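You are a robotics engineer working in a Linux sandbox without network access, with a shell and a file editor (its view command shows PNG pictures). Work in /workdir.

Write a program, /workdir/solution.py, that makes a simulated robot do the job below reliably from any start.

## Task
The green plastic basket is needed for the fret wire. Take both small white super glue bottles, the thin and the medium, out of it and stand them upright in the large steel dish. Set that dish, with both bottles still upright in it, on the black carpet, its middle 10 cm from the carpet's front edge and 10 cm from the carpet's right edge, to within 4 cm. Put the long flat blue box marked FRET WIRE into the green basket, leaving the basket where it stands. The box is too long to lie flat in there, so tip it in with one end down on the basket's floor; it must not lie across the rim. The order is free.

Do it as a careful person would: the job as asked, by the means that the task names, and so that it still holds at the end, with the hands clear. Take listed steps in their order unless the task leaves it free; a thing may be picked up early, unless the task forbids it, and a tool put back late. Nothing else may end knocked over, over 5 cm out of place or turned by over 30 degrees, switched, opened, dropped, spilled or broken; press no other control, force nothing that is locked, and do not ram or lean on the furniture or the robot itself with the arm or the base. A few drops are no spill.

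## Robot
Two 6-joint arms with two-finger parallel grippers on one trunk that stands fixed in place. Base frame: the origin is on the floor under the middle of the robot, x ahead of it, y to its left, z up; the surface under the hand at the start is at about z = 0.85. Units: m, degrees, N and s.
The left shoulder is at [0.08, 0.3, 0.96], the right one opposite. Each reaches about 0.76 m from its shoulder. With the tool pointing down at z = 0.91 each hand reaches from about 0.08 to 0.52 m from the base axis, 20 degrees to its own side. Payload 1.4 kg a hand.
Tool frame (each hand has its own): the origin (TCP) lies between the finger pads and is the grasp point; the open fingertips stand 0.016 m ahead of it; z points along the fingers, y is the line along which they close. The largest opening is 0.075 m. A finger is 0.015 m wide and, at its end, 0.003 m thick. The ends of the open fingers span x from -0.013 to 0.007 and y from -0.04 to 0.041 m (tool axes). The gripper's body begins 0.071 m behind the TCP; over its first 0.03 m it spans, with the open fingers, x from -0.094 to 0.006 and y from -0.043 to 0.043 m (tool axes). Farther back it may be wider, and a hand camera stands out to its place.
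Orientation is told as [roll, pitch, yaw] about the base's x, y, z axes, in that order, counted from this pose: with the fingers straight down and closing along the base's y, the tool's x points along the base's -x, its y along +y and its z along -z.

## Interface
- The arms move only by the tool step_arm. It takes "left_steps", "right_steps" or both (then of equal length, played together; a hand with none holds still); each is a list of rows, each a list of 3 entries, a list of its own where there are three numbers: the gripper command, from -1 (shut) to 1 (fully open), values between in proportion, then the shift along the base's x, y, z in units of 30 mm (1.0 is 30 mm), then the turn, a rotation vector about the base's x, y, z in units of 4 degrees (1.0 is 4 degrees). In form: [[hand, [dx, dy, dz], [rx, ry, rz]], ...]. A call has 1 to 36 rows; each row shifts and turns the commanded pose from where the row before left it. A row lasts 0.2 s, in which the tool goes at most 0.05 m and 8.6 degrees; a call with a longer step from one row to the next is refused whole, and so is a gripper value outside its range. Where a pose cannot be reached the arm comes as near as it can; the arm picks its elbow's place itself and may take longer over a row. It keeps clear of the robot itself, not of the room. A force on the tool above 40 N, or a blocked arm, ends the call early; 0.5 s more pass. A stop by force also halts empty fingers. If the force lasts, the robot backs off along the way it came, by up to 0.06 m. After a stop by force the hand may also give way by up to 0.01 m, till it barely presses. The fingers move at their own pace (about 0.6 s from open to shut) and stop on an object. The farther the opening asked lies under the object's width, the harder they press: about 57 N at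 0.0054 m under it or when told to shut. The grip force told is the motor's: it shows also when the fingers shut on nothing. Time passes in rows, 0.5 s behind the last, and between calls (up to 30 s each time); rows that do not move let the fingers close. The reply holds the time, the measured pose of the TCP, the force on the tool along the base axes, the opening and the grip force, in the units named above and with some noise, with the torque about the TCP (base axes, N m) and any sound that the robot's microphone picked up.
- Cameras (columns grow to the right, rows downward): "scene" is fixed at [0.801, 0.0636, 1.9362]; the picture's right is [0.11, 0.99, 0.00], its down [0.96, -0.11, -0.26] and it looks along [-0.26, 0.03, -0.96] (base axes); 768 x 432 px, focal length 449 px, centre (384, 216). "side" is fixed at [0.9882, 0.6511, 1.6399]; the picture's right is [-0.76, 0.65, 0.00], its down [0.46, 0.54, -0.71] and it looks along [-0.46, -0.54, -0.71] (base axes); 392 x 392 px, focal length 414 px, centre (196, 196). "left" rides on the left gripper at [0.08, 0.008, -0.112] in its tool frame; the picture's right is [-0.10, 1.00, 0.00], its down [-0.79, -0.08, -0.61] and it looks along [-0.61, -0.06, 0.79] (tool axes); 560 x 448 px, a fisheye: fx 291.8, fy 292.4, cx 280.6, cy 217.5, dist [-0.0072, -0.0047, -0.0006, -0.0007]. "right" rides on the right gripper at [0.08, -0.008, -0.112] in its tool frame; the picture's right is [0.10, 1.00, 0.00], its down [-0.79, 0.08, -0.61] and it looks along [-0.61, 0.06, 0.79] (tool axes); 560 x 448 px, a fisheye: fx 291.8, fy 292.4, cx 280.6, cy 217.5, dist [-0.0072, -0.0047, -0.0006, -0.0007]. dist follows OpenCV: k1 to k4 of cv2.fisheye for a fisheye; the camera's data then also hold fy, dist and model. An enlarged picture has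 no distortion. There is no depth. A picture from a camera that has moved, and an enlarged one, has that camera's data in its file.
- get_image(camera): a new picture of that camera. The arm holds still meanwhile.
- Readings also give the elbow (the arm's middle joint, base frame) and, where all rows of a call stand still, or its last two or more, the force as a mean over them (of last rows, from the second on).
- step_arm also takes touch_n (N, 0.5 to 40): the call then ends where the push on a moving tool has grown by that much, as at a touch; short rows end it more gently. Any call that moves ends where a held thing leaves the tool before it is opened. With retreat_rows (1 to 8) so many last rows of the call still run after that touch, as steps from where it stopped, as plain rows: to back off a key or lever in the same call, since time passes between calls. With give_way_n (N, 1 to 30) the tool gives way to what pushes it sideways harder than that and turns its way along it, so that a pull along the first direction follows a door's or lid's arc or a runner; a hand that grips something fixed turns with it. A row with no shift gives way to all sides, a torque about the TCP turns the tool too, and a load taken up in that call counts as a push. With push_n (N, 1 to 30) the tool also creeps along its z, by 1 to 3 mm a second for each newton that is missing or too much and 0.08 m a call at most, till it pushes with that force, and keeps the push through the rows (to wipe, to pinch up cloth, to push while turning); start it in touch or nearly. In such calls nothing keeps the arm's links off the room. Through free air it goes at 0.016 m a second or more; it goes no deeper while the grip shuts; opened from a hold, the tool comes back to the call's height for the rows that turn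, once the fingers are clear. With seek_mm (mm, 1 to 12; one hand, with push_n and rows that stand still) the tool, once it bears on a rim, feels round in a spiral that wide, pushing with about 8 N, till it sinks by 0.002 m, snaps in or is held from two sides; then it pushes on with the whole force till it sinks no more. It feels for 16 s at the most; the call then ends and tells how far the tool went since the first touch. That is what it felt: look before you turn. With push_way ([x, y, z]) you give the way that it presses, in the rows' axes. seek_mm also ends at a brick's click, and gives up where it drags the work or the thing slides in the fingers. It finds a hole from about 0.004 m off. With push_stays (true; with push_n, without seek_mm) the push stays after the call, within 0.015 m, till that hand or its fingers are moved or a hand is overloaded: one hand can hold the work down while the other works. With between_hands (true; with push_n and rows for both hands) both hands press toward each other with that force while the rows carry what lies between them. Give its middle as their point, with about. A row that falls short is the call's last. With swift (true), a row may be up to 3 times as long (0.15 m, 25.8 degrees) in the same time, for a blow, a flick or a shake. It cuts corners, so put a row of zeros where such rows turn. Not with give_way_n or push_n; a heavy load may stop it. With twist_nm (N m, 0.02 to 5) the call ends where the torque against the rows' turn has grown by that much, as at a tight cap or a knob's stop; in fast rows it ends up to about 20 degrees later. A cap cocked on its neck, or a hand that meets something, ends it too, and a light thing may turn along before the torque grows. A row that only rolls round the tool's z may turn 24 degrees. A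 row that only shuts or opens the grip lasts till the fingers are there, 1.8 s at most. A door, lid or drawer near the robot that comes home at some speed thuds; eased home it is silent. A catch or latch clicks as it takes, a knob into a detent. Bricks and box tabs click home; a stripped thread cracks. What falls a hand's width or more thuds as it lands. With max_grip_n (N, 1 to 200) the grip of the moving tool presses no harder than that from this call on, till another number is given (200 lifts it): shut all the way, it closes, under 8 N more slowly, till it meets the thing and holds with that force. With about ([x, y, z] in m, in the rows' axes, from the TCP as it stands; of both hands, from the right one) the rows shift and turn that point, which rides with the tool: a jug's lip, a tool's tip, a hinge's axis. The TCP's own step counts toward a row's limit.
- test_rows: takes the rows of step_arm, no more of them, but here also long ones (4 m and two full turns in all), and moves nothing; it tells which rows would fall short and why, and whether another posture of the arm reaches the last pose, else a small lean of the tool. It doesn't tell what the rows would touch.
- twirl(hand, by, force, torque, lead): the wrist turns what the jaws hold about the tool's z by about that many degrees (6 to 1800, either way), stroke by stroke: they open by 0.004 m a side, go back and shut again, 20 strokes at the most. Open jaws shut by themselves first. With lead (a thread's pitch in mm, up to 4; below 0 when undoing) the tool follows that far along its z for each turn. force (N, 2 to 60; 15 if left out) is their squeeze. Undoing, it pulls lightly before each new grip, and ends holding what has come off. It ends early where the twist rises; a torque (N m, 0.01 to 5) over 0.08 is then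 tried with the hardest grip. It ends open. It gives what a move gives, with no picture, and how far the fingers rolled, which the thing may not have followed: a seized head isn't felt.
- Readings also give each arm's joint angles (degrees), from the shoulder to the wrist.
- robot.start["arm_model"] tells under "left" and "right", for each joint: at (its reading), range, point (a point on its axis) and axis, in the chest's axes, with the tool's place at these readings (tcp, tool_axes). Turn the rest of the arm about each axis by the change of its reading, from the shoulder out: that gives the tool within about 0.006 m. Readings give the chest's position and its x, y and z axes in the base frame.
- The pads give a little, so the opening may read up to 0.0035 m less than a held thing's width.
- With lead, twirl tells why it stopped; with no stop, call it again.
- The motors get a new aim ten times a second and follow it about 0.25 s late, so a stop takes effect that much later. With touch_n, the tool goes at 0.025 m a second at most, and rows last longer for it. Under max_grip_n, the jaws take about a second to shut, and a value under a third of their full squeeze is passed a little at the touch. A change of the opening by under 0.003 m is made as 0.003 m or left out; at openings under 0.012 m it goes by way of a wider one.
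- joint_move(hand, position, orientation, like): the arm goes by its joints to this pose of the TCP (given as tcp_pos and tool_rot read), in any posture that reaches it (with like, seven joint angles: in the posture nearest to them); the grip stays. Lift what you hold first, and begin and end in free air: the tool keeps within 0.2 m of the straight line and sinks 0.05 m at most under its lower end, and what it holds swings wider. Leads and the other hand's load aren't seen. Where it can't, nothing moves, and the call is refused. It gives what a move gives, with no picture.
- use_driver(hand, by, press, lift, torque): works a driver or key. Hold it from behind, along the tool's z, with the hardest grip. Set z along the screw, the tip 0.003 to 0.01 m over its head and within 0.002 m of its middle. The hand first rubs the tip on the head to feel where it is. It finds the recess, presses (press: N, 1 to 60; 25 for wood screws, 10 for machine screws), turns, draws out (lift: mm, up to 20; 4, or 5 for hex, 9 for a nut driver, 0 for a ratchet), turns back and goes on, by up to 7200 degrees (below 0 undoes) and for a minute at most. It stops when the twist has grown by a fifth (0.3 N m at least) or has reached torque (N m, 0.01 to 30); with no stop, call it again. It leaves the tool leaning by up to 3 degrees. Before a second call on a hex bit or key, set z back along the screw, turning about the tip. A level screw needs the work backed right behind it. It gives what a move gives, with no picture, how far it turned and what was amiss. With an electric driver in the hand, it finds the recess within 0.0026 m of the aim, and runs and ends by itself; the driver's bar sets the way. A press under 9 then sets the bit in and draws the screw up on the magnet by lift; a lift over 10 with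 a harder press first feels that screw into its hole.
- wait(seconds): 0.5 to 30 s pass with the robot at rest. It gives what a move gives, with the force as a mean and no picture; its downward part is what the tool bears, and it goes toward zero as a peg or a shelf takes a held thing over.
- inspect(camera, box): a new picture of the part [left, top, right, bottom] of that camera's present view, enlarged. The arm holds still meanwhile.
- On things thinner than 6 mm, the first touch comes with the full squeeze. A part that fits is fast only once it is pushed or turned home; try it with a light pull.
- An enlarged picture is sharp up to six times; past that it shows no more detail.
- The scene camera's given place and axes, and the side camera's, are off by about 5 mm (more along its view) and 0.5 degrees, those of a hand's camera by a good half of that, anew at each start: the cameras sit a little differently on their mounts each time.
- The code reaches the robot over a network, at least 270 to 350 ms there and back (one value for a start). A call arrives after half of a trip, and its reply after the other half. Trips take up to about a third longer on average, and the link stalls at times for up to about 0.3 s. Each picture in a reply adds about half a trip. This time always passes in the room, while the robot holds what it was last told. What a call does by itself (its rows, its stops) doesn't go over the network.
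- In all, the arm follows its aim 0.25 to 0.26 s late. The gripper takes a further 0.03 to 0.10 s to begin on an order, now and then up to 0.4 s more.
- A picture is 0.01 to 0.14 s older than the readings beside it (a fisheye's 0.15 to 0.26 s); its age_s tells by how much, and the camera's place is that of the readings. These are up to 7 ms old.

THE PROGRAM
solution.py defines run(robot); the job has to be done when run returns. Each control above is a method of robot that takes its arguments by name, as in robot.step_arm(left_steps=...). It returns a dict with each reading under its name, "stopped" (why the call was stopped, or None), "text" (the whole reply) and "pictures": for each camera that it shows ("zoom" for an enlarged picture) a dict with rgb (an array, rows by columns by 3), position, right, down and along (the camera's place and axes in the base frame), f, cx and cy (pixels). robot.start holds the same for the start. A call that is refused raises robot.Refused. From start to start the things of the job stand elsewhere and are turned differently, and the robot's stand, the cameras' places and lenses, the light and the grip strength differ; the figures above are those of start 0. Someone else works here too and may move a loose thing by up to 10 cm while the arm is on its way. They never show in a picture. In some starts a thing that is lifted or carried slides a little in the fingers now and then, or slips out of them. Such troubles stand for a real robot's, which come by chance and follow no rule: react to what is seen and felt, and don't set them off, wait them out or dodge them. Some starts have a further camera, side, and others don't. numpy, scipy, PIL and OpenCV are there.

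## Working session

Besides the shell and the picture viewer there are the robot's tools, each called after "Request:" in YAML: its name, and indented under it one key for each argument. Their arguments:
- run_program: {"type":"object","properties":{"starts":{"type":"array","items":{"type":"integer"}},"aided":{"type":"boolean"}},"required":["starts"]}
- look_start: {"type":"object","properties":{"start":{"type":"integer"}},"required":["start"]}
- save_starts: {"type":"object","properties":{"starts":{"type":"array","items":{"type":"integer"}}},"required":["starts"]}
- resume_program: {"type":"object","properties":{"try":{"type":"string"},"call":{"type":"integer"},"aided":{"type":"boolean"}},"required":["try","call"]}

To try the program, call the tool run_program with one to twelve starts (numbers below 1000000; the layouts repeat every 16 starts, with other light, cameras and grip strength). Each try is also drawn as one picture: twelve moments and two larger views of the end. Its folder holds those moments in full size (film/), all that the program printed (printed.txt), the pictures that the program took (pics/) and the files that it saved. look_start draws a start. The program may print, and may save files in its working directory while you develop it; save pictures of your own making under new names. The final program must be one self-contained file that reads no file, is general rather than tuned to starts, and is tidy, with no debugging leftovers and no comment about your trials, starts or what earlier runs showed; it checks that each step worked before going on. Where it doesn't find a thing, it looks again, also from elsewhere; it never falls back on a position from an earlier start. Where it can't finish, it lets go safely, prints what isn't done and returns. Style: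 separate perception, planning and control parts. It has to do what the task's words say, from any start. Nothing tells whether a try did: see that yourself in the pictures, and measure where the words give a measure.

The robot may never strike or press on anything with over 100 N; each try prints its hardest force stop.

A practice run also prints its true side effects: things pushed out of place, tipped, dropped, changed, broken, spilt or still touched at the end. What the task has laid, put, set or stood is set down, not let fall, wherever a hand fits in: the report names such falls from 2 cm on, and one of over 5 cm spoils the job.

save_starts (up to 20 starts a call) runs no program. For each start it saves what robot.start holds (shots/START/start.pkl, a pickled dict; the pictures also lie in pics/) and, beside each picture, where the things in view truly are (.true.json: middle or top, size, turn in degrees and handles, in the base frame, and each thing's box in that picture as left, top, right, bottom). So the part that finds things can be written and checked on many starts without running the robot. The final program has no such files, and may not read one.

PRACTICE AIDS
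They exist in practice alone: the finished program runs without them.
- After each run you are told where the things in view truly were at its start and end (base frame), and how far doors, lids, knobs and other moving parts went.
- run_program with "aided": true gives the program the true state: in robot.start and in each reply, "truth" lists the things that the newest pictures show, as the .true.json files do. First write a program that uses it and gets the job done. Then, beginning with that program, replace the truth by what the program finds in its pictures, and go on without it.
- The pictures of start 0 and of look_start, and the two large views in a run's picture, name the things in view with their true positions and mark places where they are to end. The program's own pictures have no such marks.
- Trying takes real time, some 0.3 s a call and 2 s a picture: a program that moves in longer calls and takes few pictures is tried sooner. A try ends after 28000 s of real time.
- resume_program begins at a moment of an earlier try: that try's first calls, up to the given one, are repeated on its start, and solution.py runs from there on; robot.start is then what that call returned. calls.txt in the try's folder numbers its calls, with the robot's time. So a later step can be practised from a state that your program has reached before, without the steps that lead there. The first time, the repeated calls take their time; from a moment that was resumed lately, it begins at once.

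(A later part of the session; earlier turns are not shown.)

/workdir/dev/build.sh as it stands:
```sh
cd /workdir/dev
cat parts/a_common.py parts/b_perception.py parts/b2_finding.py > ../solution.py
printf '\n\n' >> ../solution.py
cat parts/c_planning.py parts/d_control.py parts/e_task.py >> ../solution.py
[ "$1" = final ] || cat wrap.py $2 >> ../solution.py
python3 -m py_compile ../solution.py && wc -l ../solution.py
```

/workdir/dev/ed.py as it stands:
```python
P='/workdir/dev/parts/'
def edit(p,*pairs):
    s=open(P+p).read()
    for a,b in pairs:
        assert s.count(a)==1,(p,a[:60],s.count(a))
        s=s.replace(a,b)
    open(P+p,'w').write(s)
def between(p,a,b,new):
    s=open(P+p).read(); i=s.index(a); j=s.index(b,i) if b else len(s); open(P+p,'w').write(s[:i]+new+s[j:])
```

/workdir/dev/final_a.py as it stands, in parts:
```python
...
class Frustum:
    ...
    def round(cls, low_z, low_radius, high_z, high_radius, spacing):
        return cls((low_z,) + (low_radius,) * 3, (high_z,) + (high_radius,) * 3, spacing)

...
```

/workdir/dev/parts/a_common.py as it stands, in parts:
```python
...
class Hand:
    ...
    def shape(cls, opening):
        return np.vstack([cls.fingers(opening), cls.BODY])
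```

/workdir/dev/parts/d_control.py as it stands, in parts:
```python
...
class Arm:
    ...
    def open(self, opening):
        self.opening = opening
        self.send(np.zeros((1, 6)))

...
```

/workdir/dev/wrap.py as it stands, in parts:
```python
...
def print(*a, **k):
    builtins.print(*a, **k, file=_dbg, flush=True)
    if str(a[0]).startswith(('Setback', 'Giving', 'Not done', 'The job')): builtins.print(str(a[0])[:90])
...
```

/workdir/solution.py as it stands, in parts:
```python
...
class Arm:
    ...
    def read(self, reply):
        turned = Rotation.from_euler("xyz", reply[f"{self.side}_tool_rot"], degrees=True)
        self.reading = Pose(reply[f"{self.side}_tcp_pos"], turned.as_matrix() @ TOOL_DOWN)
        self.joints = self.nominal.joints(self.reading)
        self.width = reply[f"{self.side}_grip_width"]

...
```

Request:
run_program:
  starts: [232,233,234,235,236,237,238,239]

```text
start 232: the program ran to its end; ended at 425 s after 192 calls; force stops 0; side effects: none; picture: runs/033_start232/film.png
truly, at the start (base frame, m): thin super glue bottle middle [0.502, 0.16, 0.883], turned -90.0 degrees; parts dish top [0.55, -0.054, 0.864], turned 153.0 degrees; medium super glue bottle middle [0.502, 0.1, 0.883], turned -90.0 degrees; steel parts dish middle [0.55, -0.054, 0.871], turned 153.0 degrees; black bench carpet top [0.79, 0.3, 0.856], turned -90.0 degrees; fret wire box middle [0.439, 0.499, 0.857], turned -73.0 degrees; used battery box middle [0.502, 0.13, 0.885], turned -90.0 degrees; glue nozzle cap middle [0.502, 0.16, 0.94], turned -90.0 degrees; glue nozzle cap middle [0.502, 0.1, 0.938], turned -90.0 degrees
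truly, at the end (base frame, m): thin super glue bottle middle [0.749, 0.169, 0.899], turned -25.0 degrees; parts dish top [0.731, 0.187, 0.87], turned 161.0 degrees; medium super glue bottle middle [0.72, 0.216, 0.899], turned -45.0 degrees; steel parts dish middle [0.731, 0.187, 0.877], turned 161.0 degrees; black bench carpet top [0.79, 0.3, 0.856], turned -90.0 degrees; fret wire box middle [0.504, 0.119, 0.899], turned -180.0 degrees; used battery box middle [0.502, 0.13, 0.885], turned -90.0 degrees
truly, parts that move: multimeter dial turns from 0 (shut) to 180 (open) degrees: 0 at the start, 0 to 0 on the way, 0 at the end
The job is done.

start 233: the program ran to its end; ended at 306 s after 148 calls; force stops 0; side effects: none; picture: runs/033_start233/film.png
truly, at the start (base frame, m): thin super glue bottle middle [0.452, 0.068, 0.883], turned -90.0 degrees; parts dish top [0.477, -0.186, 0.864], turned 146.0 degrees; medium super glue bottle middle [0.452, 0.008, 0.883], turned -90.0 degrees; steel parts dish middle [0.477, -0.186, 0.871], turned 146.0 degrees; black bench carpet top [0.74, 0.3, 0.856], turned -90.0 degrees; fret wire box middle [0.401, 0.411, 0.857], turned -118.0 degrees; used battery box middle [0.452, 0.038, 0.885], turned -90.0 degrees; glue nozzle cap middle [0.452, 0.068, 0.94], turned -90.0 degrees; glue nozzle cap middle [0.452, 0.008, 0.938], turned -90.0 degrees
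truly, at the end (base frame, m): thin super glue bottle middle [0.656, 0.176, 0.899], turned 143.0 degrees; parts dish top [0.681, 0.186, 0.87], turned 146.0 degrees; medium super glue bottle middle [0.707, 0.194, 0.899], turned 155.0 degrees; steel parts dish middle [0.681, 0.186, 0.877], turned 146.0 degrees; black bench carpet top [0.74, 0.3, 0.856], turned -90.0 degrees; fret wire box middle [0.452, 0.027, 0.899], turned 180.0 degrees; used battery box middle [0.452, 0.038, 0.885], turned -90.0 degrees
truly, parts that move: multimeter dial turns from 0 (shut) to 180 (open) degrees: 0 at the start, 0 to 0 on the way, 0 at the end
The job is done.

start 234: the program ran to its end; ended at 424 s after 182 calls; force stops 0; side effects: none; picture: runs/033_start234/film.png
truly, at the start (base frame, m): thin super glue bottle middle [0.452, -0.064, 0.883], turned -90.0 degrees; parts dish top [0.492, -0.374, 0.864], turned -20.0 degrees; medium super glue bottle middle [0.452, -0.124, 0.883], turned -90.0 degrees; steel parts dish middle [0.492, -0.374, 0.871], turned -20.0 degrees; black bench carpet top [0.74, 0.3, 0.856], turned -90.0 degrees; fret wire box middle [0.536, 0.145, 0.857], turned 6.0 degrees; used battery box middle [0.452, -0.094, 0.885], turned -90.0 degrees; glue nozzle cap middle [0.452, -0.124, 0.938], turned -90.0 degrees; glue nozzle cap middle [0.452, -0.064, 0.94], turned -90.0 degrees
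truly, at the end (base frame, m): thin super glue bottle middle [0.66, 0.187, 0.899], turned 134.0 degrees; parts dish top [0.683, 0.184, 0.87], turned -19.0 degrees; medium super glue bottle middle [0.711, 0.185, 0.899], turned 158.0 degrees; steel parts dish middle [0.683, 0.184, 0.877], turned -19.0 degrees; black bench carpet top [0.74, 0.3, 0.856], turned -90.0 degrees; fret wire box middle [0.451, -0.105, 0.899], turned 0.0 degrees; used battery box middle [0.452, -0.094, 0.885], turned -90.0 degrees
The job is done.

start 235: the program ran to its end; ended at 414 s after 183 calls; force stops 0; side effects: none; picture: runs/033_start235/film.png
truly, at the start (base frame, m): thin super glue bottle middle [0.452, 0.101, 0.883], turned -90.0 degrees; parts dish top [0.513, -0.152, 0.864], turned -93.0 degrees; medium super glue bottle middle [0.452, 0.041, 0.883], turned -90.0 degrees; steel parts dish middle [0.513, -0.152, 0.871], turned -93.0 degrees; black bench carpet top [0.74, 0.3, 0.856], turned -90.0 degrees; fret wire box middle [0.489, 0.271, 0.857], turned -162.0 degrees; used battery box middle [0.452, 0.071, 0.885], turned -90.0 degrees; glue nozzle cap middle [0.452, 0.101, 0.94], turned -90.0 degrees; glue nozzle cap middle [0.452, 0.041, 0.938], turned -90.0 degrees
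truly, at the end (base frame, m): thin super glue bottle middle [0.69, 0.16, 0.899], turned -99.0 degrees; parts dish top [0.681, 0.188, 0.87], turned -95.0 degrees; medium super glue bottle middle [0.68, 0.215, 0.899], turned -67.0 degrees; steel parts dish middle [0.681, 0.188, 0.877], turned -95.0 degrees; black bench carpet top [0.74, 0.3, 0.856], turned -90.0 degrees; fret wire box middle [0.453, 0.06, 0.899], turned 180.0 degrees; used battery box middle [0.452, 0.071, 0.885], turned -90.0 degrees
truly, parts that move: multimeter dial turns from 0 (shut) to 180 (open) degrees: 0 at the start, 0 to 0 on the way, 0 at the end
The job is done.

start 236: the program ran to its end; ended at 651 s after 294 calls; force stops 0; side effects: none; picture: runs/033_start236/film.png
truly, at the start (base frame, m): thin super glue bottle middle [0.502, -0.021, 0.883], turned -90.0 degrees; parts dish top [0.532, -0.298, 0.864], turned -40.0 degrees; medium super glue bottle middle [0.502, -0.081, 0.883], turned -90.0 degrees; steel parts dish middle [0.532, -0.298, 0.871], turned -40.0 degrees; black bench carpet top [0.79, 0.3, 0.856], turned -90.0 degrees; fret wire box middle [0.475, 0.324, 0.857], turned 171.0 degrees; used battery box middle [0.502, -0.051, 0.885], turned -90.0 degrees; glue nozzle cap middle [0.502, -0.081, 0.938], turned -90.0 degrees; glue nozzle cap middle [0.502, -0.021, 0.94], turned -90.0 degrees
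truly, at the end (base frame, m): thin super glue bottle middle [0.705, 0.196, 0.899], turned 143.0 degrees; parts dish top [0.729, 0.187, 0.87], turned -41.0 degrees; medium super glue bottle middle [0.76, 0.186, 0.899], turned 174.0 degrees; steel parts dish middle [0.729, 0.187, 0.877], turned -41.0 degrees; black bench carpet top [0.79, 0.3, 0.856], turned -90.0 degrees; fret wire box middle [0.523, -0.052, 0.908], turned 90.0 degrees; used battery box middle [0.503, -0.051, 0.885], turned -90.0 degrees
truly, parts that move: multimeter dial turns from 0 (shut) to 180 (open) degrees: 0 at the start, 0 to 0 on the way, 0 at the end
Setback: the left arm stopped in row 6 (left hand): the held thing left the tool; the comm
Setback: the box has slid in the fingers.
Setback: the left arm stopped in row 4 (left hand): the held thing left the tool; the comm
The job is done.

start 237: the program ran to its end; ended at 348 s after 151 calls; force stops 0; side effects: none; picture: runs/033_start237/film.png
truly, at the start (base frame, m): thin super glue bottle middle [0.502, 0.064, 0.883], turned -90.0 degrees; parts dish top [0.526, -0.225, 0.864], turned -166.0 degrees; medium super glue bottle middle [0.502, 0.004, 0.883], turned -90.0 degrees; steel parts dish middle [0.526, -0.225, 0.871], turned -166.0 degrees; black bench carpet top [0.79, 0.15, 0.856], turned -90.0 degrees; fret wire box middle [0.553, 0.217, 0.857], turned -140.0 degrees; used battery box middle [0.502, 0.034, 0.885], turned -90.0 degrees; glue nozzle cap middle [0.502, 0.064, 0.94], turned -90.0 degrees; glue nozzle cap middle [0.502, 0.004, 0.938], turned -90.0 degrees
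truly, at the end (base frame, m): thin super glue bottle middle [0.705, 0.009, 0.899], turned 147.0 degrees; parts dish top [0.714, 0.033, 0.87], turned -167.0 degrees; medium super glue bottle middle [0.73, 0.06, 0.899], turned 161.0 degrees; steel parts dish middle [0.714, 0.033, 0.877], turned -167.0 degrees; black bench carpet top [0.79, 0.15, 0.856], turned -90.0 degrees; fret wire box middle [0.506, 0.022, 0.899], turned 180.0 degrees; used battery box middle [0.503, 0.034, 0.885], turned -90.0 degrees
truly, parts that move: multimeter dial turns from 0 (shut) to 180 (open) degrees: 0 at the start, 0 to 0 on the way, 0 at the end
The job is done.

start 238: the program ran to its end; ended at 425 s after 188 calls; force stops 0; side effects: none; picture: runs/033_start238/film.png
truly, at the start (base frame, m): thin super glue bottle middle [0.502, -0.077, 0.883], turned -90.0 degrees; parts dish top [0.536, -0.38, 0.864], turned 81.0 degrees; medium super glue bottle middle [0.502, -0.137, 0.883], turned -90.0 degrees; steel parts dish middle [0.536, -0.38, 0.871], turned 81.0 degrees; black bench carpet top [0.79, 0.3, 0.856], turned -90.0 degrees; fret wire box middle [0.453, 0.235, 0.857], turned 128.0 degrees; used battery box middle [0.502, -0.107, 0.885], turned -90.0 degrees; glue nozzle cap middle [0.502, -0.137, 0.938], turned -90.0 degrees; glue nozzle cap middle [0.502, -0.077, 0.94], turned -90.0 degrees
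truly, at the end (base frame, m): thin super glue bottle middle [0.753, 0.174, 0.899], turned -88.0 degrees; parts dish top [0.724, 0.182, 0.87], turned 72.0 degrees; medium super glue bottle middle [0.701, 0.166, 0.899], turned -148.0 degrees; steel parts dish middle [0.724, 0.182, 0.877], turned 72.0 degrees; black bench carpet top [0.79, 0.3, 0.856], turned -90.0 degrees; fret wire box middle [0.522, -0.112, 0.908], turned 90.0 degrees; used battery box middle [0.502, -0.107, 0.885], turned -90.0 degrees
truly, parts that move: multimeter dial turns from 0 (shut) to 180 (open) degrees: 0 at the start, 0 to 0 on the way, 0 at the end
The job is done.

start 239: the program ran to its end; ended at 439 s after 191 calls; force stops 0; side effects: none; picture: runs/033_start239/film.png
truly, at the start (base frame, m): thin super glue bottle middle [0.502, -0.007, 0.883], turned -90.0 degrees; parts dish top [0.57, -0.24, 0.864], turned 162.0 degrees; medium super glue bottle middle [0.502, -0.067, 0.883], turned -90.0 degrees; steel parts dish middle [0.57, -0.24, 0.871], turned 162.0 degrees; black bench carpet top [0.79, 0.3, 0.856], turned -90.0 degrees; fret wire box middle [0.448, 0.27, 0.857], turned -122.0 degrees; used battery box middle [0.502, -0.037, 0.885], turned -90.0 degrees; glue nozzle cap middle [0.502, -0.067, 0.938], turned -90.0 degrees; glue nozzle cap middle [0.502, -0.007, 0.94], turned -90.0 degrees
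truly, at the end (base frame, m): thin super glue bottle middle [0.713, 0.175, 0.899], turned 126.0 degrees; parts dish top [0.728, 0.191, 0.87], turned 151.0 degrees; medium super glue bottle middle [0.752, 0.21, 0.899], turned -176.0 degrees; steel parts dish middle [0.728, 0.191, 0.877], turned 151.0 degrees; black bench carpet top [0.79, 0.3, 0.856], turned -90.0 degrees; fret wire box middle [0.523, -0.039, 0.908], turned -90.0 degrees; used battery box middle [0.502, -0.037, 0.885], turned -90.0 degrees
truly, parts that move: multimeter dial turns from 0 (shut) to 180 (open) degrees: 0 at the start, 0 to 0 on the way, 0 at the end
The job is done.
```

```bash
cd /workdir && python3 dev/summ.py '033_start236'; python3 dev/t21.py '033*'; cat > dev/t24.py <<'E'
import pickle,glob,sys,numpy as np
np.set_printoptions(precision=2,suppress=True,linewidth=200)
for d in sorted(glob.glob('/workdir/runs/'+sys.argv[1])):
    C=pickle.load(open(d+'/cmd.pkl','rb')); S={int(l.split()[0]):l.split()[2] for l in open(d+'/steps.txt')}
    C=C[:C.index(None)] if None in C else C
    for side in ('left','right'):
      for loaded in (0,1):
        R=[c for c in C if c['side']==side and 'feel_down' not in S[c['n']] and ('carry_dish' in S[c['n']])==loaded and (loaded or c['opening']>0) and abs(c['cmd']-c['before']).max()>.004]
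        if len(R)<6: continue
        out=[]
        for j in (0,1,2,3):
            e=np.degrees([c['cmd'][j]-c['joints'][j] for c in R]); l=np.array([c['lead'][j] for c in R])/np.radians([0.22, 0.7, 0.35, 0.25][j])
            r=np.array([np.hypot(c['pos'][0]-.08,abs(c['pos'][1])-.3 if (c['pos'][1]>0)==(side=='left') else abs(c['pos'][1])+.3) for c in R])
            A=np.column_stack([np.ones(len(R)),l,r-.45]); x=np.linalg.lstsq(A,e,rcond=None)[0]
            out.append('off%5.2f band%5.2f rms%.2f'%(x[0],x[1],(A@x-e).std()))
        print(d[-3:],side[0],'L' if loaded else '-',len(R),' | '.join(out[1:3]))
E
python3 dev/t24.py '033*'
```

```text
033_start236 
  bottle R m-1.87 a15/.91 a2/.86 a6/.98 b-3 
  bottle R m-0.23 a2/.94 a1/.85 a3/.93 b0 
  dish R m-4.03 top0.872 a3/.85 a1/.80 b2 
  dish L m-1.71 top0.878 a19/.76 a1/.72 <call 119 carry<carry_dish<move stopped in row 6 (left hand): slip; the > <S:left arm stopped in row 6 (left hand): slip; t> 
  dish L m-2.23 top0.885 a19/.75 a2/.66 b1 
  box L m-0.67 a10/.94 a7/.94 a1/.96 b1 g-12.4/0.94 <PUT BACK Setback('the box has slid in the finger> b-70 <S:box has slid in the fingers.> 
  box L m-0.80 a3/.95 a7/.96 a3/.96 b2 <call 245 lift<move<attempt stopped in row 4 (left hand): slip; the comm> <S:left arm stopped in row 4 (left hand): slip; t> 
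  box L m-1.14 a3/.95 a5/.96 a0/.96 b2 g-1.4/0.96 a2/.91 b-0 <The job is done.>
033_start232 l 40 2 2 []  3.0 3.0 3.0 3.0 3.0 3.0 3.2 3.2 3.2 3.2
033_start233 l 36 2 -4 []  4.8 4.8 4.8 4.8 4.8 4.8 4.8 4.8 4.8 4.8
033_start234 r 25 2 2 []  3.5 3.5 3.5 3.5 3.5 3.7 3.7 3.7 3.5 3.5
033_start234 l 36 2 -1 []  4.6 4.6 4.6 4.6 4.6 4.6 4.6 4.6 4.6 4.6
033_start235 l 28 2 -9 []  3.8 3.8 3.8 3.8 3.8 3.8 3.8 3.8 3.8 3.8
033_start236 r 36 2 2 []  4.6 4.6 4.6 4.6 4.6 4.6 4.6 4.6 4.6 4.6
033_start236 l 53 2 None [] SLIP 2.8 2.8 2.8 2.8 2.8 0.0
033_start236 l 40 2 1 []  2.4 2.4 2.4 2.4 2.4 2.4 2.4 2.4 2.4 2.4
033_start237 r 53 2 6 []  4.0 4.0 4.0 4.0 4.0 4.0 4.0 4.0 4.0 4.0
033_start238 l 40 2 0 []  3.0 3.0 3.0 3.0 3.0 3.0 3.0 3.0 3.0 3.0
033_start239 r 36 2 -2 []  3.2 3.2 3.2 3.2 3.2 3.2 3.2 3.2 3.2 3.2
033_start239 l 36 2 -5 []  2.5 2.5 2.5 2.5 2.5 2.5 2.5 2.5 2.5 2.5
232 l - 42 off-0.28 band 0.59 rms0.27 | off 0.32 band 0.22 rms0.40
232 l L 18 off-1.48 band 0.49 rms0.36 | off-0.93 band 0.18 rms0.41
233 l - 18 off-0.16 band 0.61 rms0.38 | off 0.06 band 0.23 rms0.66
233 l L 9 off 2.76 band 0.75 rms0.34 | off-4.44 band 0.15 rms0.47
233 r - 16 off 0.20 band 0.68 rms0.22 | off-0.65 band 0.51 rms0.44
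234 l - 18 off 0.13 band 0.87 rms0.25 | off-0.33 band 0.60 rms0.42
234 l L 9 off-1.94 band 0.66 rms0.65 | off-2.76 band 0.53 rms0.32
234 r - 22 off-0.26 band 0.70 rms0.23 | off-0.10 band 0.36 rms0.30
234 r L 9 off-1.69 band 0.80 rms0.22 | off-0.63 band 0.63 rms0.44
235 l - 26 off-0.03 band 0.72 rms0.28 | off-0.23 band 0.36 rms0.37
235 l L 9 off-0.90 band 1.03 rms0.17 | off-1.03 band 0.38 rms0.39
235 r - 18 off-0.30 band 0.67 rms0.25 | off 0.31 band 0.23 rms0.29
235 r L 9 off-1.08 band 1.08 rms0.04 | off-0.56 band 0.52 rms0.08
236 l - 7 off 0.22 band 0.53 rms0.14 | off-0.29 band 0.24 rms0.29
236 r - 23 off-0.23 band 0.66 rms0.20 | off 0.10 band 0.37 rms0.37
236 r L 9 off-1.48 band 0.88 rms0.19 | off-0.73 band 0.73 rms0.41
237 l - 15 off-0.09 band 0.69 rms0.17 | off-0.11 band 0.35 rms0.34
237 r - 25 off-0.14 band 0.78 rms0.26 | off-0.04 band 0.36 rms0.52
237 r L 9 off-1.44 band 0.55 rms0.05 | off-0.82 band 0.82 rms0.18
238 l - 17 off-0.34 band 0.61 rms0.27 | off 0.41 band 0.35 rms0.32
238 l L 9 off-1.31 band 0.69 rms0.07 | off-0.91 band 0.91 rms0.14
238 r - 23 off-0.07 band 0.68 rms0.24 | off-0.05 band 0.33 rms0.45
238 r L 8 off-0.99 band 0.95 rms0.13 | off-0.60 band 0.41 rms0.21
239 l - 20 off-0.11 band 0.71 rms0.30 | off 0.11 band 0.37 rms0.48
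239 l L 9 off-2.46 band 0.67 rms0.22 | off 7.58 band-0.29 rms0.49
239 r - 26 off-0.19 band 0.70 rms0.25 | off 0.00 band 0.38 rms0.51
239 r L 9 off-0.69 band 0.97 rms0.24 | off-1.04 band 0.55 rms0.32
```

```bash
cd /workdir && sed -n '/^11[0-9] l/p;/^12[0-2] l/p' runs/033_start236/steps.txt | cut -c1-130; grep -A7 'PLAN dish left' runs/033_start236/debug.txt | cut -c1-200 | head -12; python3 - <<'E'
import pickle,numpy as np
np.set_printoptions(precision=3,suppress=True,linewidth=200)
for r,a,b in (('033_start236',113,120),('033_start239',113,127)):
  print(r)
  for c in pickle.load(open('/workdir/runs/%s/cmd.pkl'%r,'rb')):
    if c and a<=c['n']<=b and c['opening']==0: print(c['n'],c['pos'],c['cpos'],np.degrees(c['joints']).round(1),np.degrees(c['cmd']-c['joints']).round(1),np.degrees(c['lead'][1:3]).round(2))
E
```

```text
110 l settle<take<move 5 t273 [0.645 0.04  0.935] w0.0360 F [-6.  3. -0.]  # 
112 l settle<take<move 2 t275 [0.646 0.038 0.936] w0.0360 F [-5.  2.  0.]  # 
113 l settle<take<move 7 t278 [0.668 0.028 0.9  ] w0.0360 F [-8.  3. -1.]  # 
114 l shut<take<move 2 t280 [0.669 0.026 0.902] w0.0028 F [1. 0. 2.]  # 
115 l settle<carry_dish<move 7 t283 [0.662 0.033 0.907] w0.0028 F [-3.  2. -4.]  # 
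116 l settle<carry_dish<move 6 t285 [0.66  0.033 0.908] w0.0028 F [-8.  3. -6.]  # 
117 l settle<carry_dish<move 6 t287 [0.662 0.033 0.912] w0.0028 F [-8.  4. -6.]  # 
118 l settle<carry_dish<move 5 t288 [0.665 0.029 0.92 ] w0.0028 F [-4.  2. -5.]  # 
119 l carry<carry_dish<move 6 t291 [0.687 0.063 0.957] w0.0000 F [-2. -0. -1.] stopped in row 6 (left hand): the held thing left t
120 l holds<move<attempt 5 t293 [0.687 0.063 0.957] w0.0000 F [-1. -1. -0.]  # 
121 l holds<withdraw<attempt 5 t295 [0.687 0.063 0.957] w0.0000 F [-1.  0. -0.]  # 
122 l lift<withdraw<attempt 10 t298 [0.685 0.064 1.03 ] w0.0000 F [16. -4.  3.]  # 
PLAN dish left merit -1.71 open 0.036 tilt 53 [-21.  59.  40.  29.  -4.  22.] -> [0.739 0.181 0.856] t0 [-1. 56. 44. 28. -4. 23.] top 0.878 cpu 66
   align dish ok [ 14.   3. -15.] [ 3.4  2.3 -2.3] change 19.9 q 0.76 left 0.6
   align dish ok [ 15.   4. -16.] [ 3.6  2.1 -2.6] change 1.6 q 0.72 left 0.8
   width 0.0028
   STOP call 119 carry<carry_dish<move stopped in row 6 (left hand): the held thing left the tool; the commanded p w 0.0
Setback: the left arm stopped in row 6 (left hand): the held thing left the tool; the commanded pose is now the measured one.
SURVEY call 127 bas[ 0.514 -0.058] dis[ 0.674 -0.008] box[0.483 0.319] bot[0.648 0.002] bot[ 0.705 -0.008] goal [0.739 0.181]
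PLAN dish left merit -2.23 open 0.036 tilt 40 [-27.  56.  36.  56.  25.  66.] -> [0.734 0.181 0.856] t0 [-6. 55. 37. 50. 12. 48.] top 0.885 cpu 70
   align dish ok [  8.   5. -12.] [ 3.1  5.  -3.3] change 19.8 q 0.75 left 0.8
   align dish ok [  8.   3. -14.] [ 3.5  4.8 -3.9] change 2.5 q 0.66 left 1.2
   width 0.0024
   borne at 0.0014
033_start236
114 [0.669 0.026 0.902] [0.669 0.025 0.895] [-21.8  56.6  42.4  24.5  -3.1  26.1] [-0.1  0.8 -0.1 -0.3  0.2  0.5] [ 0.7  -0.35]
115 [0.662 0.033 0.907] [0.67  0.028 0.937] [-21.7  56.1  39.6  31.   -2.4  25.8] [ 0.1 -1.3 -1.7 -0.9 -0.7  0.8] [-0.7  -0.35]
116 [0.66  0.033 0.908] [0.672 0.022 0.95 ] [-21.8  56.   39.   32.4  -2.3  25.7] [ 0.  -1.5 -1.8 -3.3 -1.6  1. ] [-0.7  -0.35]
117 [0.662 0.033 0.912] [0.677 0.023 0.959] [-21.6  55.9  38.9  31.8  -2.5  25.7] [ 0.2 -1.6 -2.1 -3.8 -1.8  1.3] [-0.7  -0.35]
118 [0.665 0.029 0.92 ] [0.678 0.018 0.967] [-21.8  55.9  38.3  31.   -2.8  25.7] [ 0.  -1.7 -2.  -3.8 -1.8  1.5] [-0.7  -0.35]
120 [0.687 0.063 0.957] [0.687 0.063 0.957] [-18.1  51.8  42.3  24.6  -3.7  27.2] [ 0. -0.  0. -0. -0. -0.] [-0.7   0.35]
033_start239
118 [0.623 0.042 0.885] [0.622 0.047 0.882] [-25.7  61.2  25.5  61.8  18.   70.8] [ 0.3 -0.3  0.9 -0.1  0.1  0. ] [ 0.7  -0.35]
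119 [0.608 0.051 0.891] [0.615 0.052 0.919] [-25.6  59.   27.1  65.6  18.2  70.7] [ 0.2 -2.5 -0.1 -0.7  0.6  0.5] [-0.7   0.35]
120 [0.605 0.054 0.899] [0.621 0.048 0.937] [-25.6  58.8  25.4  68.3  18.6  70.6] [ 0.1 -2.9  0.2 -4.2  0.2  0.8] [-0.7  -0.35]
121 [0.606 0.053 0.9  ] [0.623 0.043 0.941] [-25.6  57.4  28.2  65.6  18.3  70.6] [-0.  -2.2 -1.7 -3.2 -0.2  1. ] [-0.7   0.35]
122 [0.611 0.048 0.912] [0.629 0.039 0.953] [-25.8  58.2  24.6  66.8  18.5  70.6] [ 0.  -2.7 -0.4 -4.7 -0.1  1.1] [-0.7  -0.35]
123 [0.617 0.063 0.907] [0.635 0.057 0.95 ] [-24.4  57.6  26.9  65.4  18.8  71.4] [ 0.1 -2.6 -1.2 -3.6  0.6  1.4] [-0.7   0.35]
124 [0.631 0.083 0.92 ] [0.648 0.077 0.96 ] [-22.1  57.6  24.6  65.8  18.8  71.2] [ 0.2 -2.5 -0.6 -4.2 -0.4  1. ] [-0.7  -0.35]
125 [0.639 0.12  0.912] [0.659 0.116 0.955] [-18.3  57.1  26.9  64.8  17.7  69.8] [ 0.3 -2.7 -0.6 -4.3 -0.5  0.8] [-0.7   0.35]
126 [0.657 0.171 0.922] [0.676 0.168 0.955] [-12.7  56.4  26.8  63.6  15.6  66.8] [ 0.2 -1.6 -0.8 -4.6 -0.5  0.9] [-0.02 -0.35]
127 [0.672 0.237 0.913] [0.69  0.233 0.945] [-5.7 57.6 26.7 61.3 12.7 62.7] [ 0.  -1.3 -1.4 -3.5 -0.5  1. ] [ 0.7  -0.35]
```

```bash
cd /workdir && sh dev/build.sh final && awk 'length>120' solution.py | wc -l && python3 - <<'E'
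import ast,re,collections
s=open('/workdir/solution.py').read(); t=ast.parse(s)
names=set()
for n in ast.walk(t):
    if isinstance(n,(ast.FunctionDef,ast.ClassDef)): names.add(n.name)
    if isinstance(n,ast.Name) and isinstance(n.ctx,ast.Store): names.add(n.id)
    if isinstance(n,ast.Attribute) and isinstance(n.ctx,ast.Store): names.add(n.attr)
    if isinstance(n,ast.alias): names.add(n.asname or n.name)
c=collections.Counter(re.findall(r'\w+',s))
print([n for n in names if c[n]<2])
for f in ast.walk(t):
    if isinstance(f,ast.FunctionDef):
        loads={n.id for n in ast.walk(f) if isinstance(n,ast.Name) and isinstance(n.ctx,ast.Load)}
        stores={n.id for n in ast.walk(f) if isinstance(n,ast.Name) and isinstance(n.ctx,ast.Store)}|{a.arg for a in f.args.args}
        u=stores-loads-{'self','cls','_'}
        if u: print(f.name,u)
        if f.end_lineno-f.lineno>30: print('long',f.name,f.end_lineno-f.lineno)
E
grep -n "NAME" solution.py | head -20; sh dev/build.sh
```

```text
2063 ../solution.py
0
['__getitem__', '__matmul__']
long dish_route 33
long plan_dish_staging 34
long search 33
163:    NAME = "basket"
178:    NAME = "dish"
200:    NAME = "bottle"
220:    NAME = "box"
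247:    NAME = "carpet"
1893:            raise Setback(f"the {target.NAME} is not where it was seen")
1920:            raise Setback(f"the fingers missed the {thing.NAME}")
1989:                raise Setback(f"the {thing.NAME} has slid in the fingers")
2154 ../solution.py
```

```bash
cd /workdir && python3 - <<'E'
import sys; sys.path.insert(0,'dev')
from ed import *
edit('a_common.py',('''    NAME = "carpet"
''',''))
E
sh dev/build.sh
```

```text
2153 ../solution.py
```

Request:
run_program:
  starts: [240,241,242,243,244,245,246,247]

```text
start 240: the program ran to its end; ended at 424 s after 188 calls; force stops 0; side effects: none; picture: runs/034_start240/film.png
truly, at the start (base frame, m): thin super glue bottle middle [0.502, 0.14, 0.883], turned -90.0 degrees; parts dish top [0.523, -0.156, 0.864], turned 4.0 degrees; medium super glue bottle middle [0.502, 0.08, 0.883], turned -90.0 degrees; steel parts dish middle [0.523, -0.156, 0.871], turned 4.0 degrees; black bench carpet top [0.79, 0.3, 0.856], turned -90.0 degrees; fret wire box middle [0.486, 0.401, 0.857], turned 96.0 degrees; used battery box middle [0.502, 0.11, 0.885], turned -90.0 degrees; glue nozzle cap middle [0.502, 0.14, 0.94], turned -90.0 degrees; glue nozzle cap middle [0.502, 0.08, 0.938], turned -90.0 degrees
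truly, at the end (base frame, m): thin super glue bottle middle [0.751, 0.156, 0.899], turned -54.0 degrees; parts dish top [0.739, 0.178, 0.87], turned -1.0 degrees; medium super glue bottle middle [0.736, 0.204, 0.899], turned -62.0 degrees; steel parts dish middle [0.739, 0.178, 0.877], turned -1.0 degrees; black bench carpet top [0.79, 0.3, 0.856], turned -90.0 degrees; fret wire box middle [0.501, 0.096, 0.899], turned 1.0 degrees; used battery box middle [0.501, 0.108, 0.885], turned -89.0 degrees
truly, parts that move: multimeter dial turns from 0 (shut) to 180 (open) degrees: 0 at the start, 0 to 0 on the way, 0 at the end
The job is done.

start 241: the program ran to its end; ended at 452 s after 189 calls; force stops 0; side effects: none; picture: runs/034_start241/film.png
truly, at the start (base frame, m): thin super glue bottle middle [0.502, -0.008, 0.883], turned -90.0 degrees; parts dish top [0.565, -0.23, 0.864], turned -26.0 degrees; medium super glue bottle middle [0.502, -0.068, 0.883], turned -90.0 degrees; steel parts dish middle [0.565, -0.23, 0.871], turned -26.0 degrees; black bench carpet top [0.79, 0.3, 0.856], turned -90.0 degrees; fret wire box middle [0.467, 0.331, 0.857], turned 121.0 degrees; used battery box middle [0.502, -0.038, 0.885], turned -90.0 degrees; glue nozzle cap middle [0.502, -0.068, 0.938], turned -90.0 degrees; glue nozzle cap middle [0.502, -0.008, 0.94], turned -90.0 degrees
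truly, at the end (base frame, m): thin super glue bottle middle [0.732, 0.161, 0.899], turned -169.0 degrees; parts dish top [0.733, 0.185, 0.87], turned -31.0 degrees; medium super glue bottle middle [0.739, 0.216, 0.899], turned -175.0 degrees; steel parts dish middle [0.733, 0.185, 0.877], turned -31.0 degrees; black bench carpet top [0.79, 0.3, 0.856], turned -90.0 degrees; fret wire box middle [0.5, -0.049, 0.899], turned 0.0 degrees; used battery box middle [0.502, -0.038, 0.885], turned -90.0 degrees
truly, parts that move: soldering heat dial turns from -120 (shut) to 120 (open) degrees: -0 at the start, -0 to -0 on the way, -0 at the end; multimeter dial turns from 0 (shut) to 180 (open) degrees: 0 at the start, 0 to 0 on the way, 0 at the end
The job is done.

start 242: the program ran to its end; ended at 377 s after 147 calls; force stops 0; side effects: none; picture: runs/034_start242/film.png
truly, at the start (base frame, m): thin super glue bottle middle [0.502, 0.019, 0.883], turned -90.0 degrees; parts dish top [0.521, -0.212, 0.864], turned 84.0 degrees; medium super glue bottle middle [0.502, -0.041, 0.883], turned -90.0 degrees; steel parts dish middle [0.521, -0.212, 0.871], turned 84.0 degrees; black bench carpet top [0.79, 0.25, 0.856], turned -90.0 degrees; fret wire box middle [0.428, 0.27, 0.857], turned 156.0 degrees; used battery box middle [0.502, -0.011, 0.885], turned -90.0 degrees; glue nozzle cap middle [0.502, -0.041, 0.938], turned -90.0 degrees; glue nozzle cap middle [0.502, 0.019, 0.94], turned -90.0 degrees
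truly, at the end (base frame, m): thin super glue bottle middle [0.747, 0.107, 0.899], turned -135.0 degrees; parts dish top [0.735, 0.137, 0.87], turned 86.0 degrees; medium super glue bottle middle [0.733, 0.165, 0.899], turned -178.0 degrees; steel parts dish middle [0.735, 0.137, 0.877], turned 86.0 degrees; black bench carpet top [0.79, 0.25, 0.856], turned -90.0 degrees; fret wire box middle [0.501, -0.022, 0.899], turned 0.0 degrees; used battery box middle [0.502, -0.011, 0.885], turned -90.0 degrees
truly, parts that move: multimeter dial turns from 0 (shut) to 180 (open) degrees: 0 at the start, 0 to 0 on the way, 0 at the end
The job is done.

start 243: the program ran to its end; ended at 417 s after 181 calls; force stops 0; side effects: none; picture: runs/034_start243/film.png
truly, at the start (base frame, m): thin super glue bottle middle [0.452, 0.127, 0.883], turned -90.0 degrees; parts dish top [0.492, -0.186, 0.864], turned 12.0 degrees; medium super glue bottle middle [0.452, 0.067, 0.883], turned -90.0 degrees; steel parts dish middle [0.492, -0.186, 0.871], turned 12.0 degrees; black bench carpet top [0.74, 0.25, 0.856], turned -90.0 degrees; fret wire box middle [0.472, 0.317, 0.857], turned -165.0 degrees; used battery box middle [0.452, 0.097, 0.885], turned -90.0 degrees; glue nozzle cap middle [0.452, 0.127, 0.94], turned -90.0 degrees; glue nozzle cap middle [0.452, 0.067, 0.938], turned -90.0 degrees
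truly, at the end (base frame, m): thin super glue bottle middle [0.685, 0.164, 0.899], turned -61.0 degrees; parts dish top [0.677, 0.132, 0.87], turned 12.0 degrees; medium super glue bottle middle [0.677, 0.099, 0.899], turned -24.0 degrees; steel parts dish middle [0.677, 0.132, 0.877], turned 12.0 degrees; black bench carpet top [0.74, 0.25, 0.856], turned -90.0 degrees; fret wire box middle [0.452, 0.086, 0.899], turned 180.0 degrees; used battery box middle [0.452, 0.097, 0.885], turned -90.0 degrees
truly, parts that move: multimeter dial turns from 0 (shut) to 180 (open) degrees: 0 at the start, 0 to 0 on the way, 0 at the end
The job is done.

start 244: the program ran to its end; ended at 407 s after 181 calls; force stops 0; side effects: none; picture: runs/034_start244/film.png
truly, at the start (base frame, m): thin super glue bottle middle [0.452, 0.117, 0.883], turned -90.0 degrees; parts dish top [0.488, -0.188, 0.864], turned -38.0 degrees; medium super glue bottle middle [0.452, 0.057, 0.883], turned -90.0 degrees; steel parts dish middle [0.488, -0.188, 0.871], turned -38.0 degrees; black bench carpet top [0.74, 0.35, 0.856], turned -90.0 degrees; fret wire box middle [0.459, 0.398, 0.857], turned 169.0 degrees; used battery box middle [0.452, 0.087, 0.885], turned -90.0 degrees; glue nozzle cap middle [0.452, 0.117, 0.94], turned -90.0 degrees; glue nozzle cap middle [0.452, 0.057, 0.938], turned -90.0 degrees
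truly, at the end (base frame, m): thin super glue bottle middle [0.709, 0.254, 0.899], turned -62.0 degrees; parts dish top [0.691, 0.23, 0.87], turned -42.0 degrees; medium super glue bottle middle [0.676, 0.204, 0.899], turned -47.0 degrees; steel parts dish middle [0.691, 0.23, 0.877], turned -42.0 degrees; black bench carpet top [0.74, 0.35, 0.856], turned -90.0 degrees; fret wire box middle [0.451, 0.076, 0.899], turned 0.0 degrees; used battery box middle [0.452, 0.087, 0.885], turned -90.0 degrees
truly, parts that move: multimeter dial turns from 0 (shut) to 180 (open) degrees: 0 at the start, 0 to 0 on the way, 0 at the end
The job is done.

start 245: the program ran to its end; ended at 326 s after 148 calls; force stops 0; side effects: none; picture: runs/034_start245/film.png
truly, at the start (base frame, m): thin super glue bottle middle [0.452, 0.186, 0.883], turned -90.0 degrees; parts dish top [0.468, -0.002, 0.864], turned 175.0 degrees; medium super glue bottle middle [0.452, 0.126, 0.883], turned -90.0 degrees; steel parts dish middle [0.468, -0.002, 0.871], turned 175.0 degrees; black bench carpet top [0.74, 0.35, 0.856], turned -90.0 degrees; fret wire box middle [0.35, 0.52, 0.857], turned -172.0 degrees; used battery box middle [0.452, 0.156, 0.885], turned -90.0 degrees; glue nozzle cap middle [0.452, 0.186, 0.94], turned -90.0 degrees; glue nozzle cap middle [0.452, 0.126, 0.938], turned -90.0 degrees
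truly, at the end (base frame, m): thin super glue bottle middle [0.695, 0.264, 0.899], turned -43.0 degrees; parts dish top [0.689, 0.235, 0.87], turned 179.0 degrees; medium super glue bottle middle [0.702, 0.207, 0.899], turned 42.0 degrees; steel parts dish middle [0.689, 0.235, 0.877], turned 179.0 degrees; black bench carpet top [0.74, 0.35, 0.856], turned -90.0 degrees; fret wire box middle [0.453, 0.145, 0.899], turned 0.0 degrees; used battery box middle [0.452, 0.156, 0.885], turned -90.0 degrees
truly, parts that move: multimeter dial turns from 0 (shut) to 180 (open) degrees: 0 at the start, 0 to 0 on the way, 0 at the end
The job is done.

start 246: the program ran to its end; ended at 415 s after 187 calls; force stops 0; side effects: none; picture: runs/034_start246/film.png
truly, at the start (base frame, m): thin super glue bottle middle [0.452, 0.12, 0.883], turned -90.0 degrees; parts dish top [0.489, -0.209, 0.864], turned -40.0 degrees; medium super glue bottle middle [0.452, 0.06, 0.883], turned -90.0 degrees; steel parts dish middle [0.489, -0.209, 0.871], turned -40.0 degrees; black bench carpet top [0.74, 0.3, 0.856], turned -90.0 degrees; fret wire box middle [0.386, 0.456, 0.857], turned -16.0 degrees; used battery box middle [0.452, 0.09, 0.885], turned -90.0 degrees; glue nozzle cap middle [0.452, 0.12, 0.94], turned -90.0 degrees; glue nozzle cap middle [0.452, 0.06, 0.938], turned -90.0 degrees
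truly, at the end (base frame, m): thin super glue bottle middle [0.682, 0.221, 0.899], turned -46.0 degrees; parts dish top [0.685, 0.193, 0.87], turned -22.0 degrees; medium super glue bottle middle [0.689, 0.165, 0.899], turned 4.0 degrees; steel parts dish middle [0.685, 0.193, 0.877], turned -22.0 degrees; black bench carpet top [0.74, 0.3, 0.856], turned -90.0 degrees; fret wire box middle [0.453, 0.079, 0.899], turned 180.0 degrees; used battery box middle [0.452, 0.09, 0.885], turned -90.0 degrees
truly, parts that move: multimeter dial turns from 0 (shut) to 180 (open) degrees: 0 at the start, 0 to 0 on the way, 0 at the end
The job is done.

start 247: the program ran to its end; ended at 348 s after 147 calls; force stops 0; side effects: none; picture: runs/034_start247/film.png
truly, at the start (base frame, m): thin super glue bottle middle [0.452, 0.011, 0.883], turned -90.0 degrees; parts dish top [0.511, -0.243, 0.864], turned 2.0 degrees; medium super glue bottle middle [0.452, -0.049, 0.883], turned -90.0 degrees; steel parts dish middle [0.511, -0.243, 0.871], turned 2.0 degrees; black bench carpet top [0.74, 0.1, 0.856], turned -90.0 degrees; fret wire box middle [0.388, 0.135, 0.857], turned -94.0 degrees; used battery box middle [0.452, -0.019, 0.885], turned -90.0 degrees; glue nozzle cap middle [0.452, -0.049, 0.938], turned -90.0 degrees; glue nozzle cap middle [0.452, 0.011, 0.94], turned -90.0 degrees
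truly, at the end (base frame, m): thin super glue bottle middle [0.669, -0.044, 0.899], turned 165.0 degrees; parts dish top [0.679, -0.016, 0.87], turned 5.0 degrees; medium super glue bottle middle [0.687, 0.012, 0.899], turned 165.0 degrees; steel parts dish middle [0.679, -0.016, 0.877], turned 5.0 degrees; black bench carpet top [0.74, 0.1, 0.856], turned -90.0 degrees; fret wire box middle [0.451, -0.03, 0.899], turned 180.0 degrees; used battery box middle [0.452, -0.019, 0.885], turned -90.0 degrees
truly, parts that move: multimeter dial turns from 0 (shut) to 180 (open) degrees: 0 at the start, 0 to 0 on the way, 0 at the end
The job is done.
```

```bash
cd /workdir && python3 - <<'E'
import pickle,cv2,numpy as np
ims=[]
for r,calls in (('031_start224',(138,)),('031_start230',(154,))):
    L=pickle.load(open('/workdir/runs/%s/log.pkl'%r,'rb'))
    Z=[e for e in L if e['camera']=='zoom']
    rooms=[i for i,e in enumerate(L) if e['tag']=='room']
    row=[]
    for a,b in zip([-1]+rooms,rooms):
        th=L[b]['things']
        if any(n=='Bottle' and R[2,2]<.9 for n,p,R in th):
            z=[e for e in L[a+1:b] if e['camera']=='zoom']
            im=cv2.imdecode(z[1]['pic']['rgb'],1)[...,::-1]
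            h,w=im.shape[:2]; row.append(cv2.resize(im[h//8:-h//8,w//8:-w//8],(200,200)))
    row=(row+[np.zeros((200,200,3),np.uint8)]*12)[:12]
    ims+= [np.hstack(row[:6]),np.hstack(row[6:])]
cv2.imwrite('/workdir/pics/v.png',np.vstack(ims))
E
grep -E 'PLAN|width|SURVEY|Setback' runs/031_start224/debug.txt | sed -n '12,62p' | cut -c1-175
```

```text
   width 0.0048
SURVEY call 138 bas[0.501 0.114] dis[0.741 0.186] box[0.487 0.407] bot[0.723 0.213]t75 bot[0.729 0.16 ]t83 goal [0.729 0.189]
PLAN dish left merit -3.64 open 0.036 tilt 48 [-11.  57.  38.  40. -22. -47.] -> [0.528 0.272 0.85 ] t0 [ -3.   9. 114.  14. -28. -53.] top 0.878 cpu 86
   width 0.0056
SURVEY call 176 bas[0.501 0.114] dis[0.543 0.275] box[0.487 0.407] bot[0.514 0.269]t86 bot[0.511 0.315]t67 goal [0.729 0.189]
PLAN dish left merit -2.74 open 0.036 tilt 25 [ -8.  17.  96.  43.  -8. -72.] -> [0.48  0.272 0.85 ] t0 [-10.   4. 111.  40.  -7. -70.] top 0.872 cpu 136
   width 0.0052
SURVEY call 214 bas[0.501 0.114] dis[0.49  0.273] box[0.487 0.407] bot[0.492 0.216]t90 bot[0.451 0.21 ]t90 goal [0.729 0.189]
PLAN bottle left merit -41.95 open 0.037 tilt 40 [ 10.  51.  51.  73. -40.  33.] -> [0.517 0.263 0.864] t0 [  8.  14. 118. -17. -39. -16.]  cpu 158
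Setback: the left arm is held back.
SURVEY call 230 bas[0.501 0.114] dis[0.49  0.274] box[0.487 0.407] bot[0.51  0.216]t90 bot[0.457 0.189]t90 goal [0.729 0.189]
PLAN bottle left merit -4.14 open 0.043 tilt 40 [  3.  23.  89.  45. -35. -54.] -> [0.475 0.299 0.864] t0 [ 22.  25.  97.  47. -49. 104.]  cpu 185
   width 0.0
Setback: the fingers missed the bottle.
SURVEY call 246 bas[0.501 0.114] dis[0.49  0.274] box[0.487 0.407] bot[0.491 0.223]t90 bot[0.456 0.189]t90 goal [0.729 0.189]
PLAN dish left merit -2.71 open 0.036 tilt 25 [11. 15. 99. 42. -9. 35.] -> [0.552 0.296 0.85 ] t0 [ 12.  28.  80.  48. -10.  34.] top 0.872 cpu 244
   width 0.0037
SURVEY call 283 bas[0.501 0.114] dis[0.552 0.296] box[0.487 0.407] bot[0.542 0.27 ]t69 bot[0.503 0.297]t90 goal [0.729 0.189]
PLAN box left merit -1.05 open 0.075 tilt 5 [14. 37. 66. 70. -1. -7.] -> [0.501 0.09  0.901] t36 [-14.  40.  59.  73. -30. 107.]  cpu 275
   width 0.0488
SURVEY call 319 bas[0.501 0.114] dis[0.552 0.296] box[0.502 0.099]t44 bot[0.542 0.271]t68 bot[0.502 0.297]t86 goal [0.729 0.189]
PLAN bottle left merit -26.23 open 0.043 tilt 45 [ 11.  49.  50.  58. -39.  14.] -> [0.49  0.41  0.864] t90 [ 29.  27.  85.  63.  -9. 112.]  cpu 314
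   width 0.0352
Setback: the fingers missed the bottle.
SURVEY call 335 bas[0.501 0.114] dis[0.552 0.296] box[0.502 0.099]t44 bot[0.541 0.26 ]t87 bot[0.493 0.302]t86 goal [0.729 0.189]
PLAN bottle left merit -31.86 open 0.043 tilt 35 [  9.  53.  43.  66. -30.  27.] -> [0.478 0.4   0.864] t90 [25. 33. 73. 72.  0. 95.]  cpu 356
   width 0.0359
Setback: the fingers missed the bottle.
SURVEY call 355 bas[0.501 0.114] dis[0.552 0.296] box[0.502 0.099]t44 bot[0.506 0.26 ]t90 bot[0.553 0.239]t90 goal [0.729 0.189]
PLAN bottle left merit -20.51 open 0.037 tilt 15 [  5.  45.  52.  73. -11.  41.] -> [0.478 0.4   0.864] t90 [23. 33. 73. 73.  0. 97.]  cpu 398
   width 0.0274
SURVEY call 383 bas[0.501 0.114] dis[0.552 0.296] box[0.502 0.099]t44 bot[0.554 0.241]t76 bot[0.474 0.399]t90 goal [0.729 0.189]
PLAN bottle left merit -3.71 open 0.043 tilt 32 [ 10.  52.  44.  71. -29.  49.] -> [0.566 0.271 0.864] t0 [  4.  21.  99.   4. -29. -17.]  cpu 444
   width 0.0274
SURVEY call 419 bas[0.501 0.114] dis[0.552 0.296] box[0.502 0.099]t44 bot[0.584 0.27 ] bot[0.474 0.399]t90 goal [0.729 0.189]
PLAN bottle left merit -3.34 open 0.043 tilt 40 [ 38.  40.  79.  68. -40.  80.] -> [0.557 0.325 0.864] t0 [-4. 23. 93. 19. 25. 26.]  cpu 487
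   width 0.0274
Setback: the left arm stopped in row 9 (left hand): the held thing left the tool; the commanded pose is now the measured one.
SURVEY call 440 bas[0.501 0.114] dis[0.552 0.296] box[0.502 0.099]t44 bot[0.584 0.27 ] bot[0.516 0.375]t90 goal [0.729 0.189]
PLAN bottle left merit -4.04 open 0.043 tilt 40 [ 32.  43.  74.  64. -41.  89.] -> [0.557 0.325 0.864] t0 [-4. 23. 93. 19. 25. 26.]  cpu 521
   width 0.0274
SURVEY call 474 bas[0.501 0.114] dis[0.552 0.296] box[0.502 0.099]t44 bot[0.584 0.27 ] bot[0.573 0.33 ] goal [0.729 0.189]
PLAN dish left merit -1.30 open 0.036 tilt 44 [ -4.  14. 107.  19. -18. -45.] -> [0.729 0.189 0.856] t0 [-15.  56.  39.  44. -11. -37.] top 0.878 cpu 535
   width 0.0052
SURVEY call 511 bas[0.501 0.114] dis[0.729 0.183] box[0.502 0.099]t44 bot[0.76  0.157] bot[0.747 0.216] goal [0.729 0.189]
```

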